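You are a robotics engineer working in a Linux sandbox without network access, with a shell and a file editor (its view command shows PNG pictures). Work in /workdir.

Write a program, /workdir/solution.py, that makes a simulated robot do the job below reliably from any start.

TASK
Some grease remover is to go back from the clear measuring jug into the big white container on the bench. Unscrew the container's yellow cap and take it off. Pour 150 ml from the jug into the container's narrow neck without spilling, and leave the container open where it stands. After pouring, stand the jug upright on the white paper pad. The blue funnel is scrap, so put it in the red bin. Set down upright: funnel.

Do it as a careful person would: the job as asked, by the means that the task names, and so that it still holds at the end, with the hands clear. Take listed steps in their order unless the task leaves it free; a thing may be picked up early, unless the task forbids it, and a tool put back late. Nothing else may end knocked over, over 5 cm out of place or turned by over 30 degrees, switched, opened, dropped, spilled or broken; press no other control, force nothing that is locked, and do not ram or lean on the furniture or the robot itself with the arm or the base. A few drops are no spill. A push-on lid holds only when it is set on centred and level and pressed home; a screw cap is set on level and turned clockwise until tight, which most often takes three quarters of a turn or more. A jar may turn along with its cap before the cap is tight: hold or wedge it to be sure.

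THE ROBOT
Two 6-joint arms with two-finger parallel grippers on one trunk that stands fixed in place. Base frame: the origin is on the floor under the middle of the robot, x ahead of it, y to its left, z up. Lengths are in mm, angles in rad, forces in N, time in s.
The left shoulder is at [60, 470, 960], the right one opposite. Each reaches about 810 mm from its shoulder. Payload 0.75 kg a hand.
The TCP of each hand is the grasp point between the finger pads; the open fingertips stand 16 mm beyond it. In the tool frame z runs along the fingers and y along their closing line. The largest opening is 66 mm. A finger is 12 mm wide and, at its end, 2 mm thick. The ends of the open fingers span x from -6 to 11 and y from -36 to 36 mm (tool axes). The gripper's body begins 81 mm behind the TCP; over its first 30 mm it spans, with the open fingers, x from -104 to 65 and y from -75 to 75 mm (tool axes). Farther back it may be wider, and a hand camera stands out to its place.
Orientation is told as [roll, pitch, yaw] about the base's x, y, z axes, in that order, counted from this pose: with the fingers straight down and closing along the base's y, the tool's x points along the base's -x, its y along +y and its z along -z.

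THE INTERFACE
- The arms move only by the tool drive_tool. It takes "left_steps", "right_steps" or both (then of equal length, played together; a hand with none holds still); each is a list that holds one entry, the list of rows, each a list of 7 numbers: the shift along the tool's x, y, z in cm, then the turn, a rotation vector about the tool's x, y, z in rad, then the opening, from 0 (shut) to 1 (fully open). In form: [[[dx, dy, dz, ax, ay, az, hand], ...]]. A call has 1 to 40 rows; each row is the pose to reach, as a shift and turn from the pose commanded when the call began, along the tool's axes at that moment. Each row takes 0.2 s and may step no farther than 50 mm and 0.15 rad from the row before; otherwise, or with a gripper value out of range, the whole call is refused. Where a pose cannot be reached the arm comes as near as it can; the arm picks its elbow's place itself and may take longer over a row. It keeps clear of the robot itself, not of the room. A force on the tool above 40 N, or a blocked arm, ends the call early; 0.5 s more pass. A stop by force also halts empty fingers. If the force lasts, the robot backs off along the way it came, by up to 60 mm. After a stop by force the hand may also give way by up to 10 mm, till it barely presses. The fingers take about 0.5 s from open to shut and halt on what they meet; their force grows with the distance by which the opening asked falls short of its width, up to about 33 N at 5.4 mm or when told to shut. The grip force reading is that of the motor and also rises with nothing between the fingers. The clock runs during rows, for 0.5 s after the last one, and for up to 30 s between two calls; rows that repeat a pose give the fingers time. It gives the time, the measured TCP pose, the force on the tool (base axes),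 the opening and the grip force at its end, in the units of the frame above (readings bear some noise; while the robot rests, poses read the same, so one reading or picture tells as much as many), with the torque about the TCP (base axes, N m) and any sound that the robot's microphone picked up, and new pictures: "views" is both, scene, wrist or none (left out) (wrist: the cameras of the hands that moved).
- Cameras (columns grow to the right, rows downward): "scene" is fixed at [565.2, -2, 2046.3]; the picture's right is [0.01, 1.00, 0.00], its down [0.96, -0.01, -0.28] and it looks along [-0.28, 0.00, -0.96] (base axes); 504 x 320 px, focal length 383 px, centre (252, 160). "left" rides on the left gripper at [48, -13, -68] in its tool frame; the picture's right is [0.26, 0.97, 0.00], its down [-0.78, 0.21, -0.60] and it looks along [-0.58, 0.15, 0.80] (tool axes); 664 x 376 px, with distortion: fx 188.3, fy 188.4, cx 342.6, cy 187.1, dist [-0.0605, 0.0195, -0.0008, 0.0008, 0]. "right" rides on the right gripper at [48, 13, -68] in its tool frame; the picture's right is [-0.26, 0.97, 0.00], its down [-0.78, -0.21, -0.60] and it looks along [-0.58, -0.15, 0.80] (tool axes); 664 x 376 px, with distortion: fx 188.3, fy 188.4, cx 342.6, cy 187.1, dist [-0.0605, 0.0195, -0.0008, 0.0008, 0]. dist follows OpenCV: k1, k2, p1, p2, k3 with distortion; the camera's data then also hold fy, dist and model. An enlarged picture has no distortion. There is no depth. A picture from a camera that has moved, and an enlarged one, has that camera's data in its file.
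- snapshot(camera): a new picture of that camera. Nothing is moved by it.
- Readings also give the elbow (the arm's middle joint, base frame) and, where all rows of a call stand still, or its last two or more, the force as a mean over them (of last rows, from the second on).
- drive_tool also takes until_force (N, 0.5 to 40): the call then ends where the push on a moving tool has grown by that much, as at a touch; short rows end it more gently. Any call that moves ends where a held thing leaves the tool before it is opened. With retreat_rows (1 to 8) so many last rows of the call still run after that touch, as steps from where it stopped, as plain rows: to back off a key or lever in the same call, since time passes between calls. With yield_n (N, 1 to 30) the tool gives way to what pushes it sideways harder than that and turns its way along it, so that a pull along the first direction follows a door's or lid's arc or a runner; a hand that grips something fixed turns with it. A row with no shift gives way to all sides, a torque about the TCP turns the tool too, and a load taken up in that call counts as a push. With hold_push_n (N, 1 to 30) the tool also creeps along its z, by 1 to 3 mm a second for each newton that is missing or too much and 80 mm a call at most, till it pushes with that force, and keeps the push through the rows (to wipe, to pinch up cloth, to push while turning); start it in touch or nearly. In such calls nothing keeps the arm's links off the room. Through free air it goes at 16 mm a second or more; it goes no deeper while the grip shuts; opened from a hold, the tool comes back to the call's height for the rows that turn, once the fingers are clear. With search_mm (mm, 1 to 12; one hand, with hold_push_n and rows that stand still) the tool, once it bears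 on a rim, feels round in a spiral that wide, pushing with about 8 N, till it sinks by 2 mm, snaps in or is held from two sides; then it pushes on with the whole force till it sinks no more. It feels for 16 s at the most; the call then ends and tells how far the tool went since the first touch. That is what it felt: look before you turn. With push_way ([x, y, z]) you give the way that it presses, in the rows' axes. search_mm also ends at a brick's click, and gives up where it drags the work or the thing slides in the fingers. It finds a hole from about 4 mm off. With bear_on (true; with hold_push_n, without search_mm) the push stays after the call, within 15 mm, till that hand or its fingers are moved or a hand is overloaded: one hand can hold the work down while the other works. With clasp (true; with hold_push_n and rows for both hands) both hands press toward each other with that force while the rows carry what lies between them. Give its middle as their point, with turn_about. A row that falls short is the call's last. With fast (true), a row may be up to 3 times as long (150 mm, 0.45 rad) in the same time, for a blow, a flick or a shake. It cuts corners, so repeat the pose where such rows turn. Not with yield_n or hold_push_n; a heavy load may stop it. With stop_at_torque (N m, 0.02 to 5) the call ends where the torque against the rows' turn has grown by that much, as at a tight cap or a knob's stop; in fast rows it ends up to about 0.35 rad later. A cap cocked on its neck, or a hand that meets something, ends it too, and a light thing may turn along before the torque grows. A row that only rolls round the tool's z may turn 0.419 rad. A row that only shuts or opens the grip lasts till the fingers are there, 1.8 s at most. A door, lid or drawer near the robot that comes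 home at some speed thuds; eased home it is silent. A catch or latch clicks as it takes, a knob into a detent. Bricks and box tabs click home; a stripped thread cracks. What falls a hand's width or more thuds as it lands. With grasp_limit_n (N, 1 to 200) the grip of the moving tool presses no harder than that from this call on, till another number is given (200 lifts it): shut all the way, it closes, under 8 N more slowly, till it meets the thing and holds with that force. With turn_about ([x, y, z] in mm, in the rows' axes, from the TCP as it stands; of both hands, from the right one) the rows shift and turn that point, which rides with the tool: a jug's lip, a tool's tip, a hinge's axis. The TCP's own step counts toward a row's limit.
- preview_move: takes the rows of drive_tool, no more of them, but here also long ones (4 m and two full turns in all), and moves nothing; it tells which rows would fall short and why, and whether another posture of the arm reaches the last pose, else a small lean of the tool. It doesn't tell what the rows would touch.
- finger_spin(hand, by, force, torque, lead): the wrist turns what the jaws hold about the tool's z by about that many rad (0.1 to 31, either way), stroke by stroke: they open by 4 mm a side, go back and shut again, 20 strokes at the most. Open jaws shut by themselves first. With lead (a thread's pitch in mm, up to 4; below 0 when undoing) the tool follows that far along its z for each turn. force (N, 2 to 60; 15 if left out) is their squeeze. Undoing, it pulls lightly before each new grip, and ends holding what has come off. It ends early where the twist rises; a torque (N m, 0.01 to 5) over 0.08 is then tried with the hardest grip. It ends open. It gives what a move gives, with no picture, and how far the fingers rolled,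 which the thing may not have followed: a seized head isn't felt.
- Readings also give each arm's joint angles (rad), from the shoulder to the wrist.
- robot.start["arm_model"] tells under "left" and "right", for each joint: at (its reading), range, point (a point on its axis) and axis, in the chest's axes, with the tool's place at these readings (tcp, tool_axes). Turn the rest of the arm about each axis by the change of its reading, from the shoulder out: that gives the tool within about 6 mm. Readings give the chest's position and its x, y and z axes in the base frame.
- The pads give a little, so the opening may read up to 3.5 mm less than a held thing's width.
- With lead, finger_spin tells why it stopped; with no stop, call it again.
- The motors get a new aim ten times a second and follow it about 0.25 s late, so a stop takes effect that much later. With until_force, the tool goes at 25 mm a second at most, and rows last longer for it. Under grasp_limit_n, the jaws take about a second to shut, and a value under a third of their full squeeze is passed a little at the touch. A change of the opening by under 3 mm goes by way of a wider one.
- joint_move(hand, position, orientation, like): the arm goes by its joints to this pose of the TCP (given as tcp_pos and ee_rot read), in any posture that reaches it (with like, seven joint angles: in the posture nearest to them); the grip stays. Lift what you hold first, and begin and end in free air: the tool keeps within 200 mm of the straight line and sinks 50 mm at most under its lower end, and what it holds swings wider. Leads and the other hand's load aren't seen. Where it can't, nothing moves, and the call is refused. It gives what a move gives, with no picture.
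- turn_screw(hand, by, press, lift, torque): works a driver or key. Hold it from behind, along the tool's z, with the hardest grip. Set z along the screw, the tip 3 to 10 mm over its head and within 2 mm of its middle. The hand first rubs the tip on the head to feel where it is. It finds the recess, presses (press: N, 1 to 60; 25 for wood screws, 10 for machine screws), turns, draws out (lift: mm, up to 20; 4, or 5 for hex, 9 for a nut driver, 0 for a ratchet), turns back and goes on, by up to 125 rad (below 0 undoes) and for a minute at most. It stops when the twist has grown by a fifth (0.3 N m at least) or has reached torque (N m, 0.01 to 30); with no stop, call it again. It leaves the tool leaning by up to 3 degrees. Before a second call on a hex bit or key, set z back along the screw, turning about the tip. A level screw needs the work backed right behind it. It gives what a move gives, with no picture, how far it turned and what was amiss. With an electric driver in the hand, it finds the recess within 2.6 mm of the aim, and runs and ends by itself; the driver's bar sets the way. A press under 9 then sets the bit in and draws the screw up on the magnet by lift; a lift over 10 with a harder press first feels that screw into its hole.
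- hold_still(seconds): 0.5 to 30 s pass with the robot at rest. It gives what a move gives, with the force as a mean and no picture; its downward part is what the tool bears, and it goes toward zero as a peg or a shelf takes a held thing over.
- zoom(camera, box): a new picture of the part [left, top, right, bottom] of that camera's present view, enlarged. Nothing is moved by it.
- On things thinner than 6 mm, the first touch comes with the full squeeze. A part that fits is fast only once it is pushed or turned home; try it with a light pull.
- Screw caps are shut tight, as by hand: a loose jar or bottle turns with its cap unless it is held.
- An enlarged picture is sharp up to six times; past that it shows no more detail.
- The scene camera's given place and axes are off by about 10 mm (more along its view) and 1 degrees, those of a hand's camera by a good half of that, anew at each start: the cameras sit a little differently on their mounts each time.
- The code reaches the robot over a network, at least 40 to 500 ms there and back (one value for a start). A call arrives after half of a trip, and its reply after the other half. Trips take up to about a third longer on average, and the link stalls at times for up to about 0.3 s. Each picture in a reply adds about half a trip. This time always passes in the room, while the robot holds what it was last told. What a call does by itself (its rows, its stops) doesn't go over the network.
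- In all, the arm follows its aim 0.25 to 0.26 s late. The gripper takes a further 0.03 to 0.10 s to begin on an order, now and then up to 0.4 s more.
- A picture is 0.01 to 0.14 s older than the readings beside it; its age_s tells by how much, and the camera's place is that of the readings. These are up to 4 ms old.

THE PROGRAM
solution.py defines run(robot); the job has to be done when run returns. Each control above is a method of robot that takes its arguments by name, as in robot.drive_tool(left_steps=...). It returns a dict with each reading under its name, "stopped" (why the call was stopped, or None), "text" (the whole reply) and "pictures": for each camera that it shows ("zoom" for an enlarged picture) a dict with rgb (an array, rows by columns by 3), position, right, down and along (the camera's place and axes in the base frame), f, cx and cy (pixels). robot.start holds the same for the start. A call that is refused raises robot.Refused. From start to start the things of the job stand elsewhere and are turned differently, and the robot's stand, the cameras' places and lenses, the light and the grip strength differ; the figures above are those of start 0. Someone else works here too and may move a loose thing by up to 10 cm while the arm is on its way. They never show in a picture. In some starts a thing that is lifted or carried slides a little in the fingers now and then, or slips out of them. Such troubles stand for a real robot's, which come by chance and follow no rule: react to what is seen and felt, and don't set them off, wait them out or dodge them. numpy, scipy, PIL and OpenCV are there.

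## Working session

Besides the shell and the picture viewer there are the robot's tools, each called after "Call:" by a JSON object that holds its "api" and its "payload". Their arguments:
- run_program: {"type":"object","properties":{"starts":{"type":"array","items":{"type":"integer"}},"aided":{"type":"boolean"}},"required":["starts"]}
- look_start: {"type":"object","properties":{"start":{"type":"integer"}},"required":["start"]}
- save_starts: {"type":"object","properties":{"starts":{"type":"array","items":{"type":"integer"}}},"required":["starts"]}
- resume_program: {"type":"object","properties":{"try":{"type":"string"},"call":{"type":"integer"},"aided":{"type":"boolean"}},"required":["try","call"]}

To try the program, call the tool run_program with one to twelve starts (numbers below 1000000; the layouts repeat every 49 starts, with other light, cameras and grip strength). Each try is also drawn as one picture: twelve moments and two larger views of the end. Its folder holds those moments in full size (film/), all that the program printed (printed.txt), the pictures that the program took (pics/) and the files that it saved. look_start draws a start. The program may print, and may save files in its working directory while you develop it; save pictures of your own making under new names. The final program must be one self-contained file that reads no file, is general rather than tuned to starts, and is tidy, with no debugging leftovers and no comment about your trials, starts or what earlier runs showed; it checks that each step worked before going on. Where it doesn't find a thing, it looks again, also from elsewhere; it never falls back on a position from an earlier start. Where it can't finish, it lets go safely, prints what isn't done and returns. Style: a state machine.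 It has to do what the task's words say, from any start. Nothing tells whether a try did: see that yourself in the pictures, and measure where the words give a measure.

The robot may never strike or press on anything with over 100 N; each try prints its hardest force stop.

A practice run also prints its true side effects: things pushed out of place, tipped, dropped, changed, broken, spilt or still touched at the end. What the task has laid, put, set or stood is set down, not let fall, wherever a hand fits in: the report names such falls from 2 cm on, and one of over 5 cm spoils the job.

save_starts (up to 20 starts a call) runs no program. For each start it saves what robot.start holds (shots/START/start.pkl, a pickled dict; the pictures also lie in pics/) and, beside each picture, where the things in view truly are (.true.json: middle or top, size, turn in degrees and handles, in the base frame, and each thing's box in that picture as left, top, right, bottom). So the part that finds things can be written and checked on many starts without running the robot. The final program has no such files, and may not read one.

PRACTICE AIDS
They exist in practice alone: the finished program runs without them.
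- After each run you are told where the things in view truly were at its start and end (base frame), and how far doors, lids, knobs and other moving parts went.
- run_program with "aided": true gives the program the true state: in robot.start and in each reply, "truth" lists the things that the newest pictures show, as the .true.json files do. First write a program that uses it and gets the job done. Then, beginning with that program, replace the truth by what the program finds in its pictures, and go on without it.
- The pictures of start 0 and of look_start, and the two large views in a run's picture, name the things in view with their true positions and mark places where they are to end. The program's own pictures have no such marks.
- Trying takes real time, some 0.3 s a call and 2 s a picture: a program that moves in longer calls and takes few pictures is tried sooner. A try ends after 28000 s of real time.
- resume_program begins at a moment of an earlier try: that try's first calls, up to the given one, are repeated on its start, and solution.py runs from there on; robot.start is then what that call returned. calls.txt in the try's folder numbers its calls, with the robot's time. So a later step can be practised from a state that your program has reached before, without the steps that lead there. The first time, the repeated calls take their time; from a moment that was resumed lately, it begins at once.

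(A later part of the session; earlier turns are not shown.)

```bash
cd /workdir; cat src/a_base.py src/b_jug.py
```

```text
"""Pours 150 ml from the measuring jug back into the container, then puts the jug and the funnel away.

The overhead camera finds the things and the hand cameras refine each grasp, both by fitting outlines of known
shapes. One hand holds the container while the other unscrews the cap. The right hand pours while the left
hand's camera watches the neck, the lip and the liquid from the side. Lengths are in mm, angles in rad.
"""
import itertools
import math
from typing import NamedTuple

import cv2
import numpy as np
from scipy.optimize import brentq
from scipy.spatial.transform import Rotation

AMOUNT = 150.0
BENCH = 800.0
CAP_HEIGHT, MOUTH_HEIGHT = 275.0, 266.0
UP = np.array([0.0, 0.0, 1.0])
OTHER = {"left": "right", "right": "left"}


class Setback(Exception):
    """A step did not work; the state machine looks again and tries anew."""


# ---------------------------------------------------------------- geometry

def unit(v):
    return np.asarray(v, float) / np.linalg.norm(v)


def rotz(a):
    c, s = math.cos(a), math.sin(a)
    return np.array([[c, -s, 0], [s, c, 0], [0, 0, 1.0]])


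def roty(a):
    c, s = math.cos(a), math.sin(a)
    return np.array([[c, 0, s], [0, 1.0, 0], [-s, 0, c]])


def turn(vector):
    return cv2.Rodrigues(np.asarray(vector, float))[0]


def rotvec(R):
    return Rotation.from_matrix(R).as_rotvec()


def heading(a):
    return np.array([math.cos(a), math.sin(a), 0.0])


def wrap(a):
    return (a + math.pi) % (2 * math.pi) - math.pi


def pose(p, R=np.eye(3)):
    T = np.eye(4)
    T[:3, :3], T[:3, 3] = R, p
    return T


def inverse(T):
    return pose(-T[:3, 3] @ T[:3, :3], T[:3, :3].T)


def carry(T, points):
    return np.asarray(points, float) @ T[:3, :3].T + T[:3, 3]


def yaw_of(T):
    return math.atan2(T[1, 0], T[0, 0])


def tilt_of(T):
    return math.acos(min(1.0, T[2, 2]))


def apart(A, B):
    return float(np.linalg.norm(A[:3, 3] - B[:3, 3]))


def shifted(T, by):
    return pose(T[:3, 3] + by, T[:3, :3])


def backed(T, distance):
    return shifted(T, -distance * T[:3, 2])


def swung(T, centre, vector):
    """T turned about a point by a rotation vector, both in the base frame."""
    R = turn(vector)
    return pose(centre + R @ (T[:3, 3] - centre), R @ T[:3, :3])


def moved(T, x, pivot):
    """T shifted by x[:3] and turned by x[3:6] about its own point pivot."""
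    return shifted(swung(T, carry(T, pivot), x[3:6]), x[:3])


def blend(A, B, t):
    return pose(A[:3, 3] + t * (B[:3, 3] - A[:3, 3]), A[:3, :3] @ turn(t * rotvec(A[:3, :3].T @ B[:3, :3])))


def line(*corners):
    """Poses close together on straight lines through the corners."""
    poses = [corners[0]]
    for A, B in zip(corners, corners[1:]):
        n = max(1, math.ceil(apart(A, B) / 25), math.ceil(np.linalg.norm(rotvec(A[:3, :3].T @ B[:3, :3])) / 0.15))
        poses += [blend(A, B, (i + 1) / n) for i in range(n)]
    return poses


def ring(r, z, n=48):
    a = np.arange(n) * 2 * math.pi / n
    return np.stack([r * np.cos(a), r * np.sin(a), np.full(n, float(z))], 1)


def box(xs, ys, zs):
    return np.array([[x, y, z] for z in zs for x in xs for y in ys], float)


# ---------------------------------------------------------------- kinematics

R_DOWN = np.diag([-1.0, 1.0, -1.0])
SHOULDER = {"left": np.array([60.0, 470.0, 960.0]), "right": np.array([60.0, -470.0, 960.0])}
MIRROR = {"left": np.array([-1.0, 1, 1, -1, 1, -1]), "right": np.ones(6)}
UPPER, FORE, HAND, CRANK = 305.9, 300.0, 199.7, 0.196
Q_LO = np.array([-3.054, -1.815, 0.035, -3.054, -1.832, -3.054])
Q_HI = np.array([3.054, 1.221, 3.106, 3.054, 2.199, 3.054])
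PARK = np.array([-0.7, -0.45, 1.7, 0.0, 1.7, 0.0])
LENS = {"left": np.array([48.0, -13.0, -68.0]), "right": np.array([48.0, 13.0, -68.0])}


def tool(p, azimuth, dip):
    """Fingers that point along azimuth and dip below the level, close level and have the camera underneath."""
    return pose(p, rotz(azimuth) @ roty(dip - math.pi / 2) @ R_DOWN)


def gaze(side, eye, target, aside=0.0):
    """The tool's pose that has its camera at eye and the target in the picture, clear of the fingers."""
    d = unit(target - eye)
    R = tool(eye, math.atan2(d[1], d[0]) + aside, 0.2 - math.asin(d[2]))[:3, :3]
    return pose(eye - R @ LENS[side], R)


def hinges(angles, i, j):
    R = np.tile(np.eye(3), (len(angles), 1, 1))
    R[:, i, i] = R[:, j, j] = np.cos(angles)
    R[:, j, i], R[:, i, j] = np.sin(angles), -np.sin(angles)
    return R


def chain(side, Q):
    """Elbows, wrists and tool poses for rows of joint angles."""
    q = (np.atleast_2d(Q) * MIRROR[side]).T
    base = hinges(q[0], 0, 1)
    elbow = SHOULDER[side] + (base @ hinges(q[1] + CRANK, 2, 0))[:, :, 2] * UPPER
    fore = base @ hinges(q[1] + q[2], 2, 0)
    wrist = elbow + fore[:, :, 2] * FORE
    T = np.tile(np.eye(4), (len(wrist), 1, 1))
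    T[:, :3, :3] = fore @ hinges(q[3], 0, 1) @ hinges(q[4], 2, 0) @ hinges(q[5], 0, 1)
    T[:, :3, 3] = wrist + T[:, :3, 2] * HAND
    return elbow, wrist, T


def fk(side, q):
    return chain(side, q)[2][0]


def ik(side, T):
    w = T[:3, 3] - T[:3, 2] * HAND - SHOULDER[side]
    c = (w @ w - UPPER ** 2 - FORE ** 2) / (2 * UPPER * FORE)
    if abs(c) > 0.99:
        return []
    bend = math.acos(c)
    q0 = math.atan2(w[1], w[0])
    q1 = math.atan2(math.hypot(w[0], w[1]), w[2]) - math.atan2(FORE * math.sin(bend), UPPER + FORE * c) - CRANK
    W = (rotz(q0) @ roty(q1 + bend + CRANK)).T @ T[:3, :3]
    both = (np.array([q0, q1, bend + CRANK, math.atan2(s * W[1, 2], s * W[0, 2]), s * math.acos(max(-1, min(1, W[2, 2]))),
                      math.atan2(s * W[2, 1], -s * W[2, 0])]) * MIRROR[side] for s in (1, -1))
    return [q for q in both if np.all(q > Q_LO + 0.04) and np.all(q < Q_HI - 0.04)]


def trace(side, poses, near):
    """Joint angles along the poses, each in the posture nearest to the one before; None if out of reach."""
    Q = []
    for T in poses:
        options = ik(side, T)
        if not options:
            return None
        near = min(options, key=lambda q: np.abs(q - near).sum())
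        Q.append(near)
    return np.array(Q)


def traces(side, poses):
    """The joint paths along the poses, one for each posture of the wrist."""
    return [Q for Q in (trace(side, poses, q) for q in ik(side, poses[0])) if Q is not None]


def resampled(side, Q, stride, swing):
    """The joint path in even steps, none of which takes the tool farther than stride or a joint than swing."""
    fine = np.vstack([np.linspace(a, b, int(np.abs(b - a).max() / 0.04) + 2)[:-1] for a, b in zip(Q, Q[1:])] + [Q[-1]])
    T = chain(side, fine)[2]
    spin = np.linalg.norm(np.diff(T[:, :3, :3], axis=0), axis=(1, 2)) / math.sqrt(2)
    size = np.max([np.linalg.norm(np.diff(T[:, :3, 3], axis=0), axis=1) / stride, spin / swing,
                   np.abs(np.diff(fine, axis=0)).max(1) / swing], axis=0)
    s = np.append(0, np.cumsum(size + 1e-9))
    even = np.linspace(0, s[-1], math.ceil(s[-1]) + 1)
    return np.stack([np.interp(even, s, joint) for joint in fine.T], 1)


# ---------------------------------------------------------------- the jug and its liquid

JUG_LIP = np.array([-70.0, 0.0, 144.0])
JUG_MIDDLE = np.array([0.0, 0.0, 70.0])
JUG_FLOOR = 4.6
MARK_HEIGHTS = (37.7, 52.8, 67.3, 81.4, 95.1, 108.4, 121.3)


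def jug_wall(z):
    return 50.1 + 0.067 * z


def jug_rim(n=96):
    a = np.linspace(-math.pi, math.pi, n, endpoint=False)
    spout = np.exp(-(a / math.radians(17.5)) ** 2)
    r = 58.6 + 11.4 * spout
    return np.stack([-r * np.cos(a), r * np.sin(a), 144.5 - 0.5 * spout], 1)


def jug_marks():
    """For each mark of the scale four points along it, then a short stroke across its end."""
    points = []
    for k, z in enumerate(MARK_HEIGHTS):
        first, last = -110.5, -100.5 if k % 2 else -93.0
        a = np.radians([*np.linspace(first + 1, last - 1, 4), first, first])
        h = z + np.array([0, 0, 0, 0, -0.3, 0.3])
        points.append(np.stack([jug_wall(h) * np.cos(a), jug_wall(h) * np.sin(a), h], 1))
    return np.vstack(points)


JUG = np.vstack([jug_rim(), ring(jug_wall(1.5), 1.5), ring(jug_wall(110), 110), jug_marks()])
SLICES = np.linspace(JUG_FLOOR, 144, 141)[:-1] + (144 - JUG_FLOOR) / 280


def volume(level, slope):
    """Millilitres below a surface that cuts the jug's axis at level and rises by slope toward the spout."""
    r = 48.3 + 0.0635 * SLICES
    d = np.clip((SLICES - level) / (max(slope, 0.02) * r), -1, 1)
    return (r * r * (np.arccos(d) - d * np.sqrt(1 - d * d))).sum() * (144 - JUG_FLOOR) / 140e3


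def brim_volume(tilt):
    return volume(JUG_LIP[2] + (JUG_LIP[0] + 1) * math.tan(tilt), math.tan(tilt))


def brim_tilt(ml):
    return brentq(lambda tilt: brim_volume(tilt) - np.clip(ml, 20, 900), 0.2, 1.45)


def liquid(ml, up, n=64):
    """The corners of the liquid in the jug's frame: a ring on the floor, then the ring of the surface."""
    g = np.array([up[0], up[1], 0.0]) / up[2]
    level = brentq(lambda z: volume(z, np.linalg.norm(g)) - max(ml, 5), -600, 300, xtol=1e-6)
    e = ring(1, 0, n)
    room = level - JUG_FLOOR - 48.3 * (e @ g)
    low = e * 48.3 + UP * JUG_FLOOR
    top = low + np.clip(room / (1 + 0.058 * (e @ g)), 0, 139)[:, None] * (e * 0.058 + UP)
    dry = np.minimum(room, 0)[:, None] * g / max(g @ g, 1e-9)
    return np.vstack([low + dry, top + dry])


def pour_pose(lip, azimuth, tilt):
    """The jug's pose with its lip at that place, pouring toward azimuth."""
    R = rotz(azimuth + math.pi) @ roty(-tilt)
    return pose(np.array(lip, float) - R @ JUG_LIP, R)
```

```bash
cd /workdir; cat src/e_room.py src/f_plan.py
```

```text
# ---------------------------------------------------------------- obstacles and routes

# Blocks stand on the bench: name, middle x and y, half sizes, corner radius and height, in the thing's frame.
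BLOCKS = {
    "container": [("body", 0, 0, 92, 64, 34, 135), ("body", -45, 0, 47, 64, 34, 220), ("body", 0, 0, 26, 64, 3, 222),
                  ("body", -22, 0, 54, 46, 25, 243), ("bar", 57, 0, 31, 11, 10, 243), ("neck", 0, 0, 24, 24, 24, 286)],
    "jug": [("jug", 0, 0, 59, 59, 59, 145), ("jug", -55, 0, 15, 15, 15, 145), ("handle", 78, 0, 22, 11, 3, 142)],
    "bin": [("bin", -71, 2, 3, 114, 0, 132), ("bin", 71, 2, 3, 114, 0, 132), ("bin", 0, 114, 73, 3, 0, 132),
            ("bin", 0, -120, 73, 9, 0, 72), ("gauge", 250, 10, 150, 60, 20, 230)],
    "funnel": [("funnel", 0, 0, 58, 58, 58, 14), ("funnel", 0, 0, 42, 42, 42, 35), ("funnel", 0, 0, 26, 26, 26, 55),
               ("funnel", 66, 0, 12, 12, 12, 6), ("spout", 0, 0, 9, 9, 9, 125)],
    "pad": [("pad", 0, 0, 74, 53, 0, 9)],
    "cap": [("cap", 0, 0, 24, 24, 24, 26)],
}
FIXED = [("bench", 700, 0, 510, 1500, 0, 0), ("stand", -100, 0, 290, 800, 0, 35)] + [
    ("stand", 60, y, r, r, r, top) for y in (-470, 470) for r, top in ((100, 60), (68, 225))]


def balls(points, radius):
    return np.column_stack([points, np.full(len(points), float(radius))])


def hand_balls(opening):
    fingers = [balls(box(xs, (-33 * opening - r, 33 * opening + r), (z,)), r) for xs, z, r in (
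        ((0, 8), 14, 2), ((-7, 10), 0, 4), ((-12, 0, 15), -20, 8), ((-16, 2, 20), -42, 12), ((-10, 12), -66, 12))]
    return np.vstack(fingers + [balls(box((-23, 18), (-64, -32, 0, 32, 64), (-90,)), 14),
                                balls(box((53,), (-14, 14), (-76, -90)), 14),
                                balls(box((-60, -90), (-10, 10), (-122,)), 25),
                                balls(box((0,), (0,), (-130, -165, -200)), 40)])


LOAD_BALLS = {
    "jug": balls(np.vstack([ring(jug_wall(z) - 8, z, 14) for z in (8, 40, 72, 104, 136)] + [[[-62, 0, 138]]]), 8),
    "funnel": balls(np.vstack([ring(53.5, 4, 28), ring(32, 32, 10), [[73, 0, 4], [66, 7, 4], [66, -7, 4]]]), 4),
    "cap": balls(ring(13, 11, 6), 11),
}


class Load(NamedTuple):
    """A thing in a hand: its name, the tool's pose in the thing's frame, and how far it may tilt on the way."""
    name: str
    grip: np.ndarray
    tilt: float = math.pi


def short_of(value, wanted, scale):
    return float((np.maximum(wanted - np.asarray(value), 0) ** 2).sum()) / scale ** 2


class Room:
    """Where the things stand, how the arms are posed and what they hold."""

    def __init__(self):
        self.things = {}
        self.joints = {side: PARK for side in OTHER}
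        self.loads = {side: None for side in OTHER}

    def supposing(self, side=None, q=None, **things):
        """A copy with an arm posed otherwise, or with things put elsewhere or (None) taken away."""
        room = Room()
        room.things = {name: T for name, T in {**self.things, **things}.items() if T is not None}
        room.joints, room.loads = {**self.joints, **({side: q} if side else {})}, dict(self.loads)
        return room

    def blocks(self, skip):
        far = max([570] + [T[0, 3] + 80 for T in self.things.values()])
        rows = [(*block, 0.0) for block in FIXED + [("equipment", far + 400, 0, 400, 1500, 0, 105)]]
        for thing, T in self.things.items():
            rows += [(name, *carry(T, [x, y, 0])[:2], *size, yaw_of(T)) for name, x, y, *size in BLOCKS[thing]]
        return np.array([row[1:] for row in rows if row[0] not in skip]).T

    def distances(self, centres, skip=()):
        """From each point to each block."""
        x, y, half_x, half_y, r, top, yaw = self.blocks(skip).astype(np.float32)
        centres = centres.astype(np.float32)
        dx, dy = centres[..., :1] - x, centres[..., 1:2] - y
        a = np.abs(dx * np.cos(yaw) + dy * np.sin(yaw)) - (half_x - r)
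        b = np.abs(dy * np.cos(yaw) - dx * np.sin(yaw)) - (half_y - r)
        flat = np.hypot(np.maximum(a, 0), np.maximum(b, 0)) + np.minimum(np.maximum(a, b), 0) - r
        high = centres[..., 2:] - (np.float32(BENCH) + top)
        return np.hypot(np.maximum(flat, 0), np.maximum(high, 0)) + np.minimum(np.maximum(flat, high), 0)

    def body(self, side, Q, opening, load):
        """The arm as balls (middles for each pose, radii): the hand, the forearm, the upper arm and the load."""
        elbow, wrist, T = chain(side, Q)

        def in_hand(b):
            return b[:, :3] @ T[:, :3, :3].transpose(0, 2, 1) + T[:, None, :3, 3], b[:, 3]

        def link(a, b, shares):
            return a[:, None] + np.array(shares)[:, None] * (b - a)[:, None], np.full(len(shares), 36.0)

        held = LOAD_BALLS[load.name] if load else np.zeros((0, 4))
        held = np.column_stack([carry(inverse(load.grip), held[:, :3]), held[:, 3]]) if load else held
        return (in_hand(hand_balls(opening)), link(wrist, elbow, (0.15, 0.3, 0.45, 0.6, 0.8, 1.0)),
                link(elbow, SHOULDER[side], (0.2, 0.4, 0.6)), in_hand(held))

    def gaps(self, side, Q, opening=1.0, load=None, skip=(), load_skip=()):
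        """For each pose the clearances to each block, to the other arm and to the arm's own links."""
        def joined(*parts):
            return np.concatenate([p[0] for p in parts], 1), np.concatenate([p[1] for p in parts])

        def between(a, b):
            d = np.linalg.norm(a[0][:, :, None].astype(np.float32) - b[0][:, None].astype(np.float32), axis=-1)
            return (d - a[1][:, None] - b[1]).min((1, 2))[:, None]

        hand, fore, upper, held = self.body(side, Q, opening, load)
        arm = joined(hand, fore)
        other = joined(*self.body(OTHER[side], self.joints[OTHER[side]], 1.0, self.loads[OTHER[side]]))
        front = joined((hand[0][:, :-3], hand[1][:-3]), held)
        columns = [(self.distances(arm[0], skip) - arm[1][:, None]).min(1),
                   between(joined(arm, held), other) - 15, between(front, joined(fore, upper)) + 10]
        if load:
            columns.append((self.distances(held[0], load_skip) - held[1][:, None]).min(1))
        return np.hstack(columns)

    def cost(self, side, Q, opening=1.0, load=None, skip=(), load_skip=(), precise=True):
        """How awkward a joint path is: near things or joint limits, with the elbow or the wrist too straight."""
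        if Q is None:
            return math.inf
        bend = Q[:, 2].min() - CRANK - (0.2 if load and load.name == "jug" else 0)
        jump = np.abs(np.diff(Q, axis=0)).max(initial=0)
        if bend < 0.65 or jump > 1.0:
            return math.inf
        gap = self.gaps(side, Q, opening, load, skip, load_skip).min(0)
        if gap.min() < 0:
            return math.inf
        return (short_of(gap, 25, 14) + short_of(gap, 8, 3) + short_of(bend, 1.1, 0.12) + short_of(-jump, -0.3, 0.3)
                + short_of(np.minimum(Q - Q_LO, Q_HI - Q).min(), 0.3, 0.12)
                + short_of(np.abs(Q[:, 4]).min(), 0.4, 0.2) * precise + 0.15 * np.abs(Q[:, [3, 5]]).mean())

    def route(self, side, goal, opening=1.0):
        """A joint path to the goal that keeps well off everything, and keeps a load upright enough."""
        start, load = self.joints[side], self.loads[side]
        A, B = fk(side, start), fk(side, goal)
        ends = self.gaps(side, np.array([start, goal]), opening, load) - 3
        least_bend = min(start[2], goal[2], CRANK + 1.3) - 0.02
        rng = np.random.default_rng(0)
        found = []
        for attempt in range(900):
            corners = [start]
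            for t in ([], [rng.uniform()], [rng.uniform(0, 0.3), rng.uniform(0.7, 1)])[attempt and 1 + attempt % 2]:
                via = backed(shifted(blend(A, B, t), rng.normal(0, 45, 3) + UP * rng.uniform(0, 220)), rng.uniform(0, 80))
                near = start + t * (goal - start)
                Q = trace(side, [via], near)
                if Q is None or (not load and attempt % 3 == 0):
                    Q = [np.clip(near + rng.normal(0, 0.25, 6) + [0, -0.35, 0.1, 0, 0, 0], Q_LO + 0.1, Q_HI - 0.1)]
                corners.append(Q[0])
            Q = resampled(side, np.array(corners + [goal]), 25, 0.15)
            if Q[:, 2].min() < least_bend or (found and len(Q) >= len(found[-1])):
                continue
            T = chain(side, Q)[2]
            if load and np.min((T @ inverse(load.grip))[:, 2, 2]) < math.cos(load.tilt):
                continue
            way = np.arange(len(Q))[:, None] * 3.0
            need = np.minimum(np.minimum(ends[0] + way, ends[1] + way[::-1]), 30 if attempt < 600 else 15)
            if np.all(self.gaps(side, Q, opening, load) >= need):
                found.append(Q)
            if found and (attempt == 0 or attempt > 120):
                break
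        if not found:
            raise Setback(f"no free way for the {side} arm")
        return found[-1]


# ---------------------------------------------------------------- choosing grasps and places

BAR = np.array([77.0, 0.0, 192.0])
BAR_OPENING, HANDLE_OPENING, BOW_OPENING, SPOUT_OPENING = 0.8, 0.5, 0.8, 0.6
JUG_SAG = math.radians(9)
JUG_CARRY_TILT = math.radians(33)
JUG_SHOW_TILT = math.radians(24)
LIP_PLACE = np.array([-3.0, 0.0, 31.0])


class Plan(NamedTuple):
    """A grasp or a place: the tool's pose in the thing's frame and the joint path that leads to it."""
    cost: float
    side: str
    grip: np.ndarray
    path: np.ndarray
    extra: object = None


def ranked(plans):
    return sorted((plan for plan in plans if plan.cost < math.inf), key=lambda plan: plan.cost)


def best(plans, what):
    plans = ranked(plans)
    if not plans:
        raise Setback(f"no way to {what}")
    return plans[0]


def bearing(side, p):
    return math.atan2(p[1] - SHOULDER[side][1], p[0] - SHOULDER[side][0])


def holds(room, side):
    """Grasps on the container's handle."""
    C = room.things["container"]
    for aside, dip in itertools.product(np.radians(np.arange(-84, 85, 12)), np.radians([20, 30, 42])):
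        grip = tool(BAR, math.pi + aside, dip)
        for Q in traces(side, line(backed(C @ grip, 90), C @ grip)):
            yield Plan(room.cost(side, Q, BAR_OPENING, skip=("bar",)) + 0.5 * aside ** 2 + 2 * dip ** 2, side, grip, Q)


def stroke_poses(T, axis, stroke):
    return [swung(T, axis, UP * a) for a in np.linspace(0, stroke, math.ceil(abs(stroke) / 0.15) + 1)]


def cap_path(T, axis, stroke):
    arc = stroke_poses(T, axis, stroke)
    return line(backed(T, 80), T)[:-1] + arc[:-1] + line(arc[-1], shifted(backed(arc[-1], 15), UP * 35))


def strokes(room, side):
    """Grasps on the cap, each with the angle by which the hand can take it round."""
    C = room.things["container"]
    cap = carry(C, UP * (CAP_HEIGHT + 3))
    for stroke, aside, dip in itertools.product((1.3, 0.95, 0.7), np.radians([-40, -20, 0, 20, 40]), np.radians([27, 33, 39, 45])):
        T = tool(cap, bearing(side, cap) + aside - stroke / 2, dip)
        for Q in traces(side, cap_path(T, cap, stroke)):
            cost = room.cost(side, Q, skip=("neck",), precise=False) + 2.5 / stroke + 6 * (0.8 - dip) ** 2
            yield Plan(cost, side, inverse(C) @ T, Q, stroke)


def plan_opening(room):
    """Which hand holds the container and how, and how the other one turns the cap."""
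    pairs = []
    for holder, turner in OTHER.items():
        turns = ranked(strokes(room.supposing(holder, PARK), turner))[:16]
        for hold in ranked(holds(room.supposing(turner, PARK), holder))[:5]:
            held = room.supposing(holder, hold.path[-1])
            pairs += [hold._replace(extra=plan, cost=hold.cost + plan.cost + held.cost(turner, plan.path, skip=("neck",), precise=False))
                      for plan in turns]
    return best(pairs, "hold the container and turn its cap")


def cap_places(room, side, bare):
    """Places for the cap in the hand, on bare bench among the other things; bare(points) tells where that is."""
    load = room.loads[side]
    xy = np.array([T[:2, 3] for T in room.things.values()])
    spots = box(np.arange(xy[:, 0].min() + 15, min(xy[:, 0].max(), 540), 25), np.arange(-400, 420, 25), (BENCH,))
    free = room.distances(spots + UP * 2, ("bench",)).min(1)
    good = (free > 42) & bare(spots) & (np.abs(spots[:, 1] - SHOULDER[side][1]) < 420)
    dip = max(-math.asin(load.grip[2, 2]), math.radians(47))
    for p, gap in sorted(zip(spots[good], free[good]), key=lambda a: -a[1])[:80]:
        for aside in (-1.2, -0.6, 0, 0.6, 1.2):
            T = tool(p, bearing(side, p) + aside, dip)
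            low = (carry(T @ inverse(load.grip), LOAD_BALLS["cap"][:, :3])[:, 2] - 11).min()
            T = shifted(T, UP * (BENCH - low))
            Q = trace(side, line(shifted(T, UP * 70), T), room.joints[side])
            cost = room.cost(side, Q, load=load, skip=("bench",), load_skip=("bench",)) + short_of(gap, 100, 30) + abs(p[1]) / 400
            yield Plan(cost, side, inverse(pose(p)) @ T, Q, p)


def sagged(grip):
    """The grip on the jug once its weight has bent the fingers."""
    return swung(grip, grip[:3, 3], grip[:3, 2] * JUG_SAG)


def pour_step(mouth, azimuth, tilt, onset):
    """The jug's pose on its way to the neck: the lip comes in and down as the tilt nears the onset of the flow."""
    early = max(0.0, onset - math.radians(3) - tilt)
    return pour_pose(mouth + rotz(azimuth) @ (LIP_PLACE + early * np.array([-95, 0, 60])), azimuth, tilt)


def pour_tilts(ml):
    """The tilts at which the flow sets in and at which the wanted amount has left."""
    return brim_tilt(ml - 30), brim_tilt(ml - AMOUNT - 55)


def lookouts(room, mouth, azimuth):
    """Places for the left camera, from which it sees the neck and the tilted jug from the side."""
    target = mouth - 55 * heading(azimuth) + UP * 35
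    for oblique, distance, aside in itertools.product(np.radians([0, 12, 24]), (290, 250), (0, 0.25)):
        T = gaze("left", mouth + distance * heading(azimuth - math.pi / 2 + oblique) + UP * 50, target, aside)
        for Q in traces("left", [T]):
            cost = room.cost("left", Q, precise=False) + (oblique / 0.3) ** 2 + (290 - distance) / 60 + 3 * aside
            yield Plan(cost, "left", T, Q)


def pours(room, load, near, ml):
    """Directions in which to pour, each with its lookout."""
    mouth = carry(room.things["container"], UP * MOUTH_HEIGHT)
    onset, last = pour_tilts(ml)
    for azimuth in np.radians(np.arange(110, 211, 10)):
        poses = [pour_step(mouth, azimuth, tilt, onset) @ load.grip for tilt in np.linspace(JUG_SHOW_TILT, last, 8)]
        Q = trace("right", poses, near)
        cost = room.supposing("left", PARK).cost("right", Q, HANDLE_OPENING, load, load_skip=("neck",))
        if cost < math.inf:
            for lookout in ranked(lookouts(room.supposing("right", Q[0]), mouth, azimuth))[:1]:
                cost += lookout.cost + short_of(-np.abs(Q[0] - near).max(), -1.8, 0.3)
                yield Plan(cost, "right", load.grip, Q, (azimuth, lookout.path[0]))


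def jug_places(room, load, near):
    """Ways to stand the jug in the hand on the pad and to draw the hand away."""
    centre = carry(room.things["pad"], UP * 9)
    for yaw in np.radians(np.arange(-170, 61, 10)):
        J = pose(centre, rotz(yaw))
        T = J @ load.grip
        Q = trace("right", line(shifted(T, UP * 70), T), near)
        cost = room.cost("right", Q, 0.15, load, load_skip=("bench", "pad", "equipment"))
        if cost < math.inf:
            away = trace("right", line(T, backed(T, 70)), Q[-1])
            cost += room.cost("right", away, HANDLE_OPENING) + short_of(-np.abs(Q[0] - near).max(), -1.5, 0.3)
            yield Plan(cost, "right", load.grip, Q, yaw)


def handle_grasps(room):
    """Grasps on the jug's handle from the side on which the scale is."""
    J = room.things["jug"]
    for dip in np.radians([10, 18, 26]):
        grip = tool([97, 3, 92], math.pi / 2, dip)
        for Q in traces("right", line(backed(J @ grip, 85), J @ grip)):
            lift = trace("right", line(J @ grip, shifted(J @ sagged(grip), UP * 60)), Q[-1])
            cost = room.cost("right", Q, HANDLE_OPENING, skip=("handle",))
            cost += room.supposing(jug=None).cost("right", lift, 0.15, Load("jug", grip), load_skip=("bench", "pad", "stand"))
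            yield Plan(cost, "right", grip, Q)


def jug_jobs(room, ml):
    """Grasps on the jug, judged with the pour and the place on the pad that follow."""
    empty = room.supposing(jug=None)
    for grasp in ranked(handle_grasps(room)):
        load = Load("jug", sagged(grasp.grip))
        for pour in ranked(pours(empty, load, grasp.path[-1], ml))[:1]:
            for place in ranked(jug_places(empty, load, pour.path[0]))[:1]:
                yield grasp._replace(cost=grasp.cost + pour.cost + place.cost, extra=pour)


def jug_turns(room):
    """Ways to swivel the standing jug by the top of its handle, to where the handle is easy to take."""
    J = room.things["jug"]
    empty = room.supposing(jug=None)
    for yaw in np.radians(np.arange(-110, 1, 22)):
        after = min((plan.cost for plan in handle_grasps(room.supposing(jug=pose(J[:3, 3], rotz(yaw))))), default=math.inf)
        by = (yaw - yaw_of(J)) % (2 * math.pi)
        for angle, lean, roll in itertools.product((by, by - 2 * math.pi), np.radians([-25, 0, 25]), (0, math.pi)):
            if after < math.inf and 0.3 < abs(angle) < 4.2:
                grip = pose([90, 0, 131], roty(lean) @ R_DOWN @ rotz(roll))
                arc = stroke_poses(J @ grip, J[:3, 3], angle)
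                for Q in traces("right", line(backed(arc[0], 80), arc[0])[:-1] + arc[:-1] + line(arc[-1], backed(arc[-1], 60))):
                    cost = empty.cost("right", Q, BOW_OPENING) + 2 * after + 0.5 * abs(angle) + 3 * lean ** 2
                    yield Plan(cost, "right", grip, Q, angle)


def funnel_places(room, load, near=None):
    """Ways to lower the funnel in the hand into the bin. It may lean on the way in, which eases the reach."""
    B = room.things["bin"]
    for y, yaw, lean in itertools.product((0, 22, 42), np.radians(np.arange(-100, -19, 10)), (0.1, 0.35)):
        F = pose(carry(B, [0, y, 4]), rotz(yaw - math.atan2(load.grip[1, 2], load.grip[0, 2])))
        T = F @ load.grip
        poses = [shifted(swung(T, F[:3, 3], -np.cross(UP, heading(yaw)) * lean * t), UP * (150 + 60 * lean) * t)
                 for t in np.linspace(1, 0, 7)]
        for Q in traces("left", poses):
            cost = room.cost("left", Q, 0.3, load, load_skip=("bench",), precise=False) + lean + y / 100
            if cost < math.inf:
                away = trace("left", line(T, shifted(backed(T, 30), UP * 20)), Q[-1])
                cost += room.cost("left", away, 0.4, precise=False) + (0 if near is None else 0.3 * np.abs(Q[0] - near).max())
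                yield Plan(cost, "left", load.grip, Q, [inverse(B) @ T for T in poses])


def funnel_jobs(room):
    """Grasps on the funnel's spout, judged with the place in the bin. The tab has to end along the bin."""
    F = room.things["funnel"]
    empty = room.supposing(funnel=None)
    for (dip, roll), height in itertools.product(np.radians([(62, 0), (52, 0), (50, 180), (42, 180), (35, 180)]), (108, 117)):
        grasps = []
        for aside in np.radians(np.arange(0, 360, 15)):
            grip = tool([0, 0, height], aside, dip) @ pose([0, 0, 0], rotz(roll))
            for Q in traces("left", line(backed(F @ grip, 80), F @ grip)):
                cost = room.cost("left", Q, SPOUT_OPENING, skip=("spout",)) + (height - 108) / 4
                grasps.append(Plan(cost, "left", grip, Q, aside))
        for low, high in ((-0.1, 0.4), (0.4, 0.9), (-0.6, -0.1)):
            for grasp in ranked(plan for plan in grasps if low <= wrap(2 * plan.extra) / 2 < high)[:1]:
                for place in ranked(funnel_places(empty, Load("funnel", grasp.grip), grasp.path[-1]))[:1]:
                    yield grasp._replace(cost=grasp.cost + place.cost, extra=place)
```

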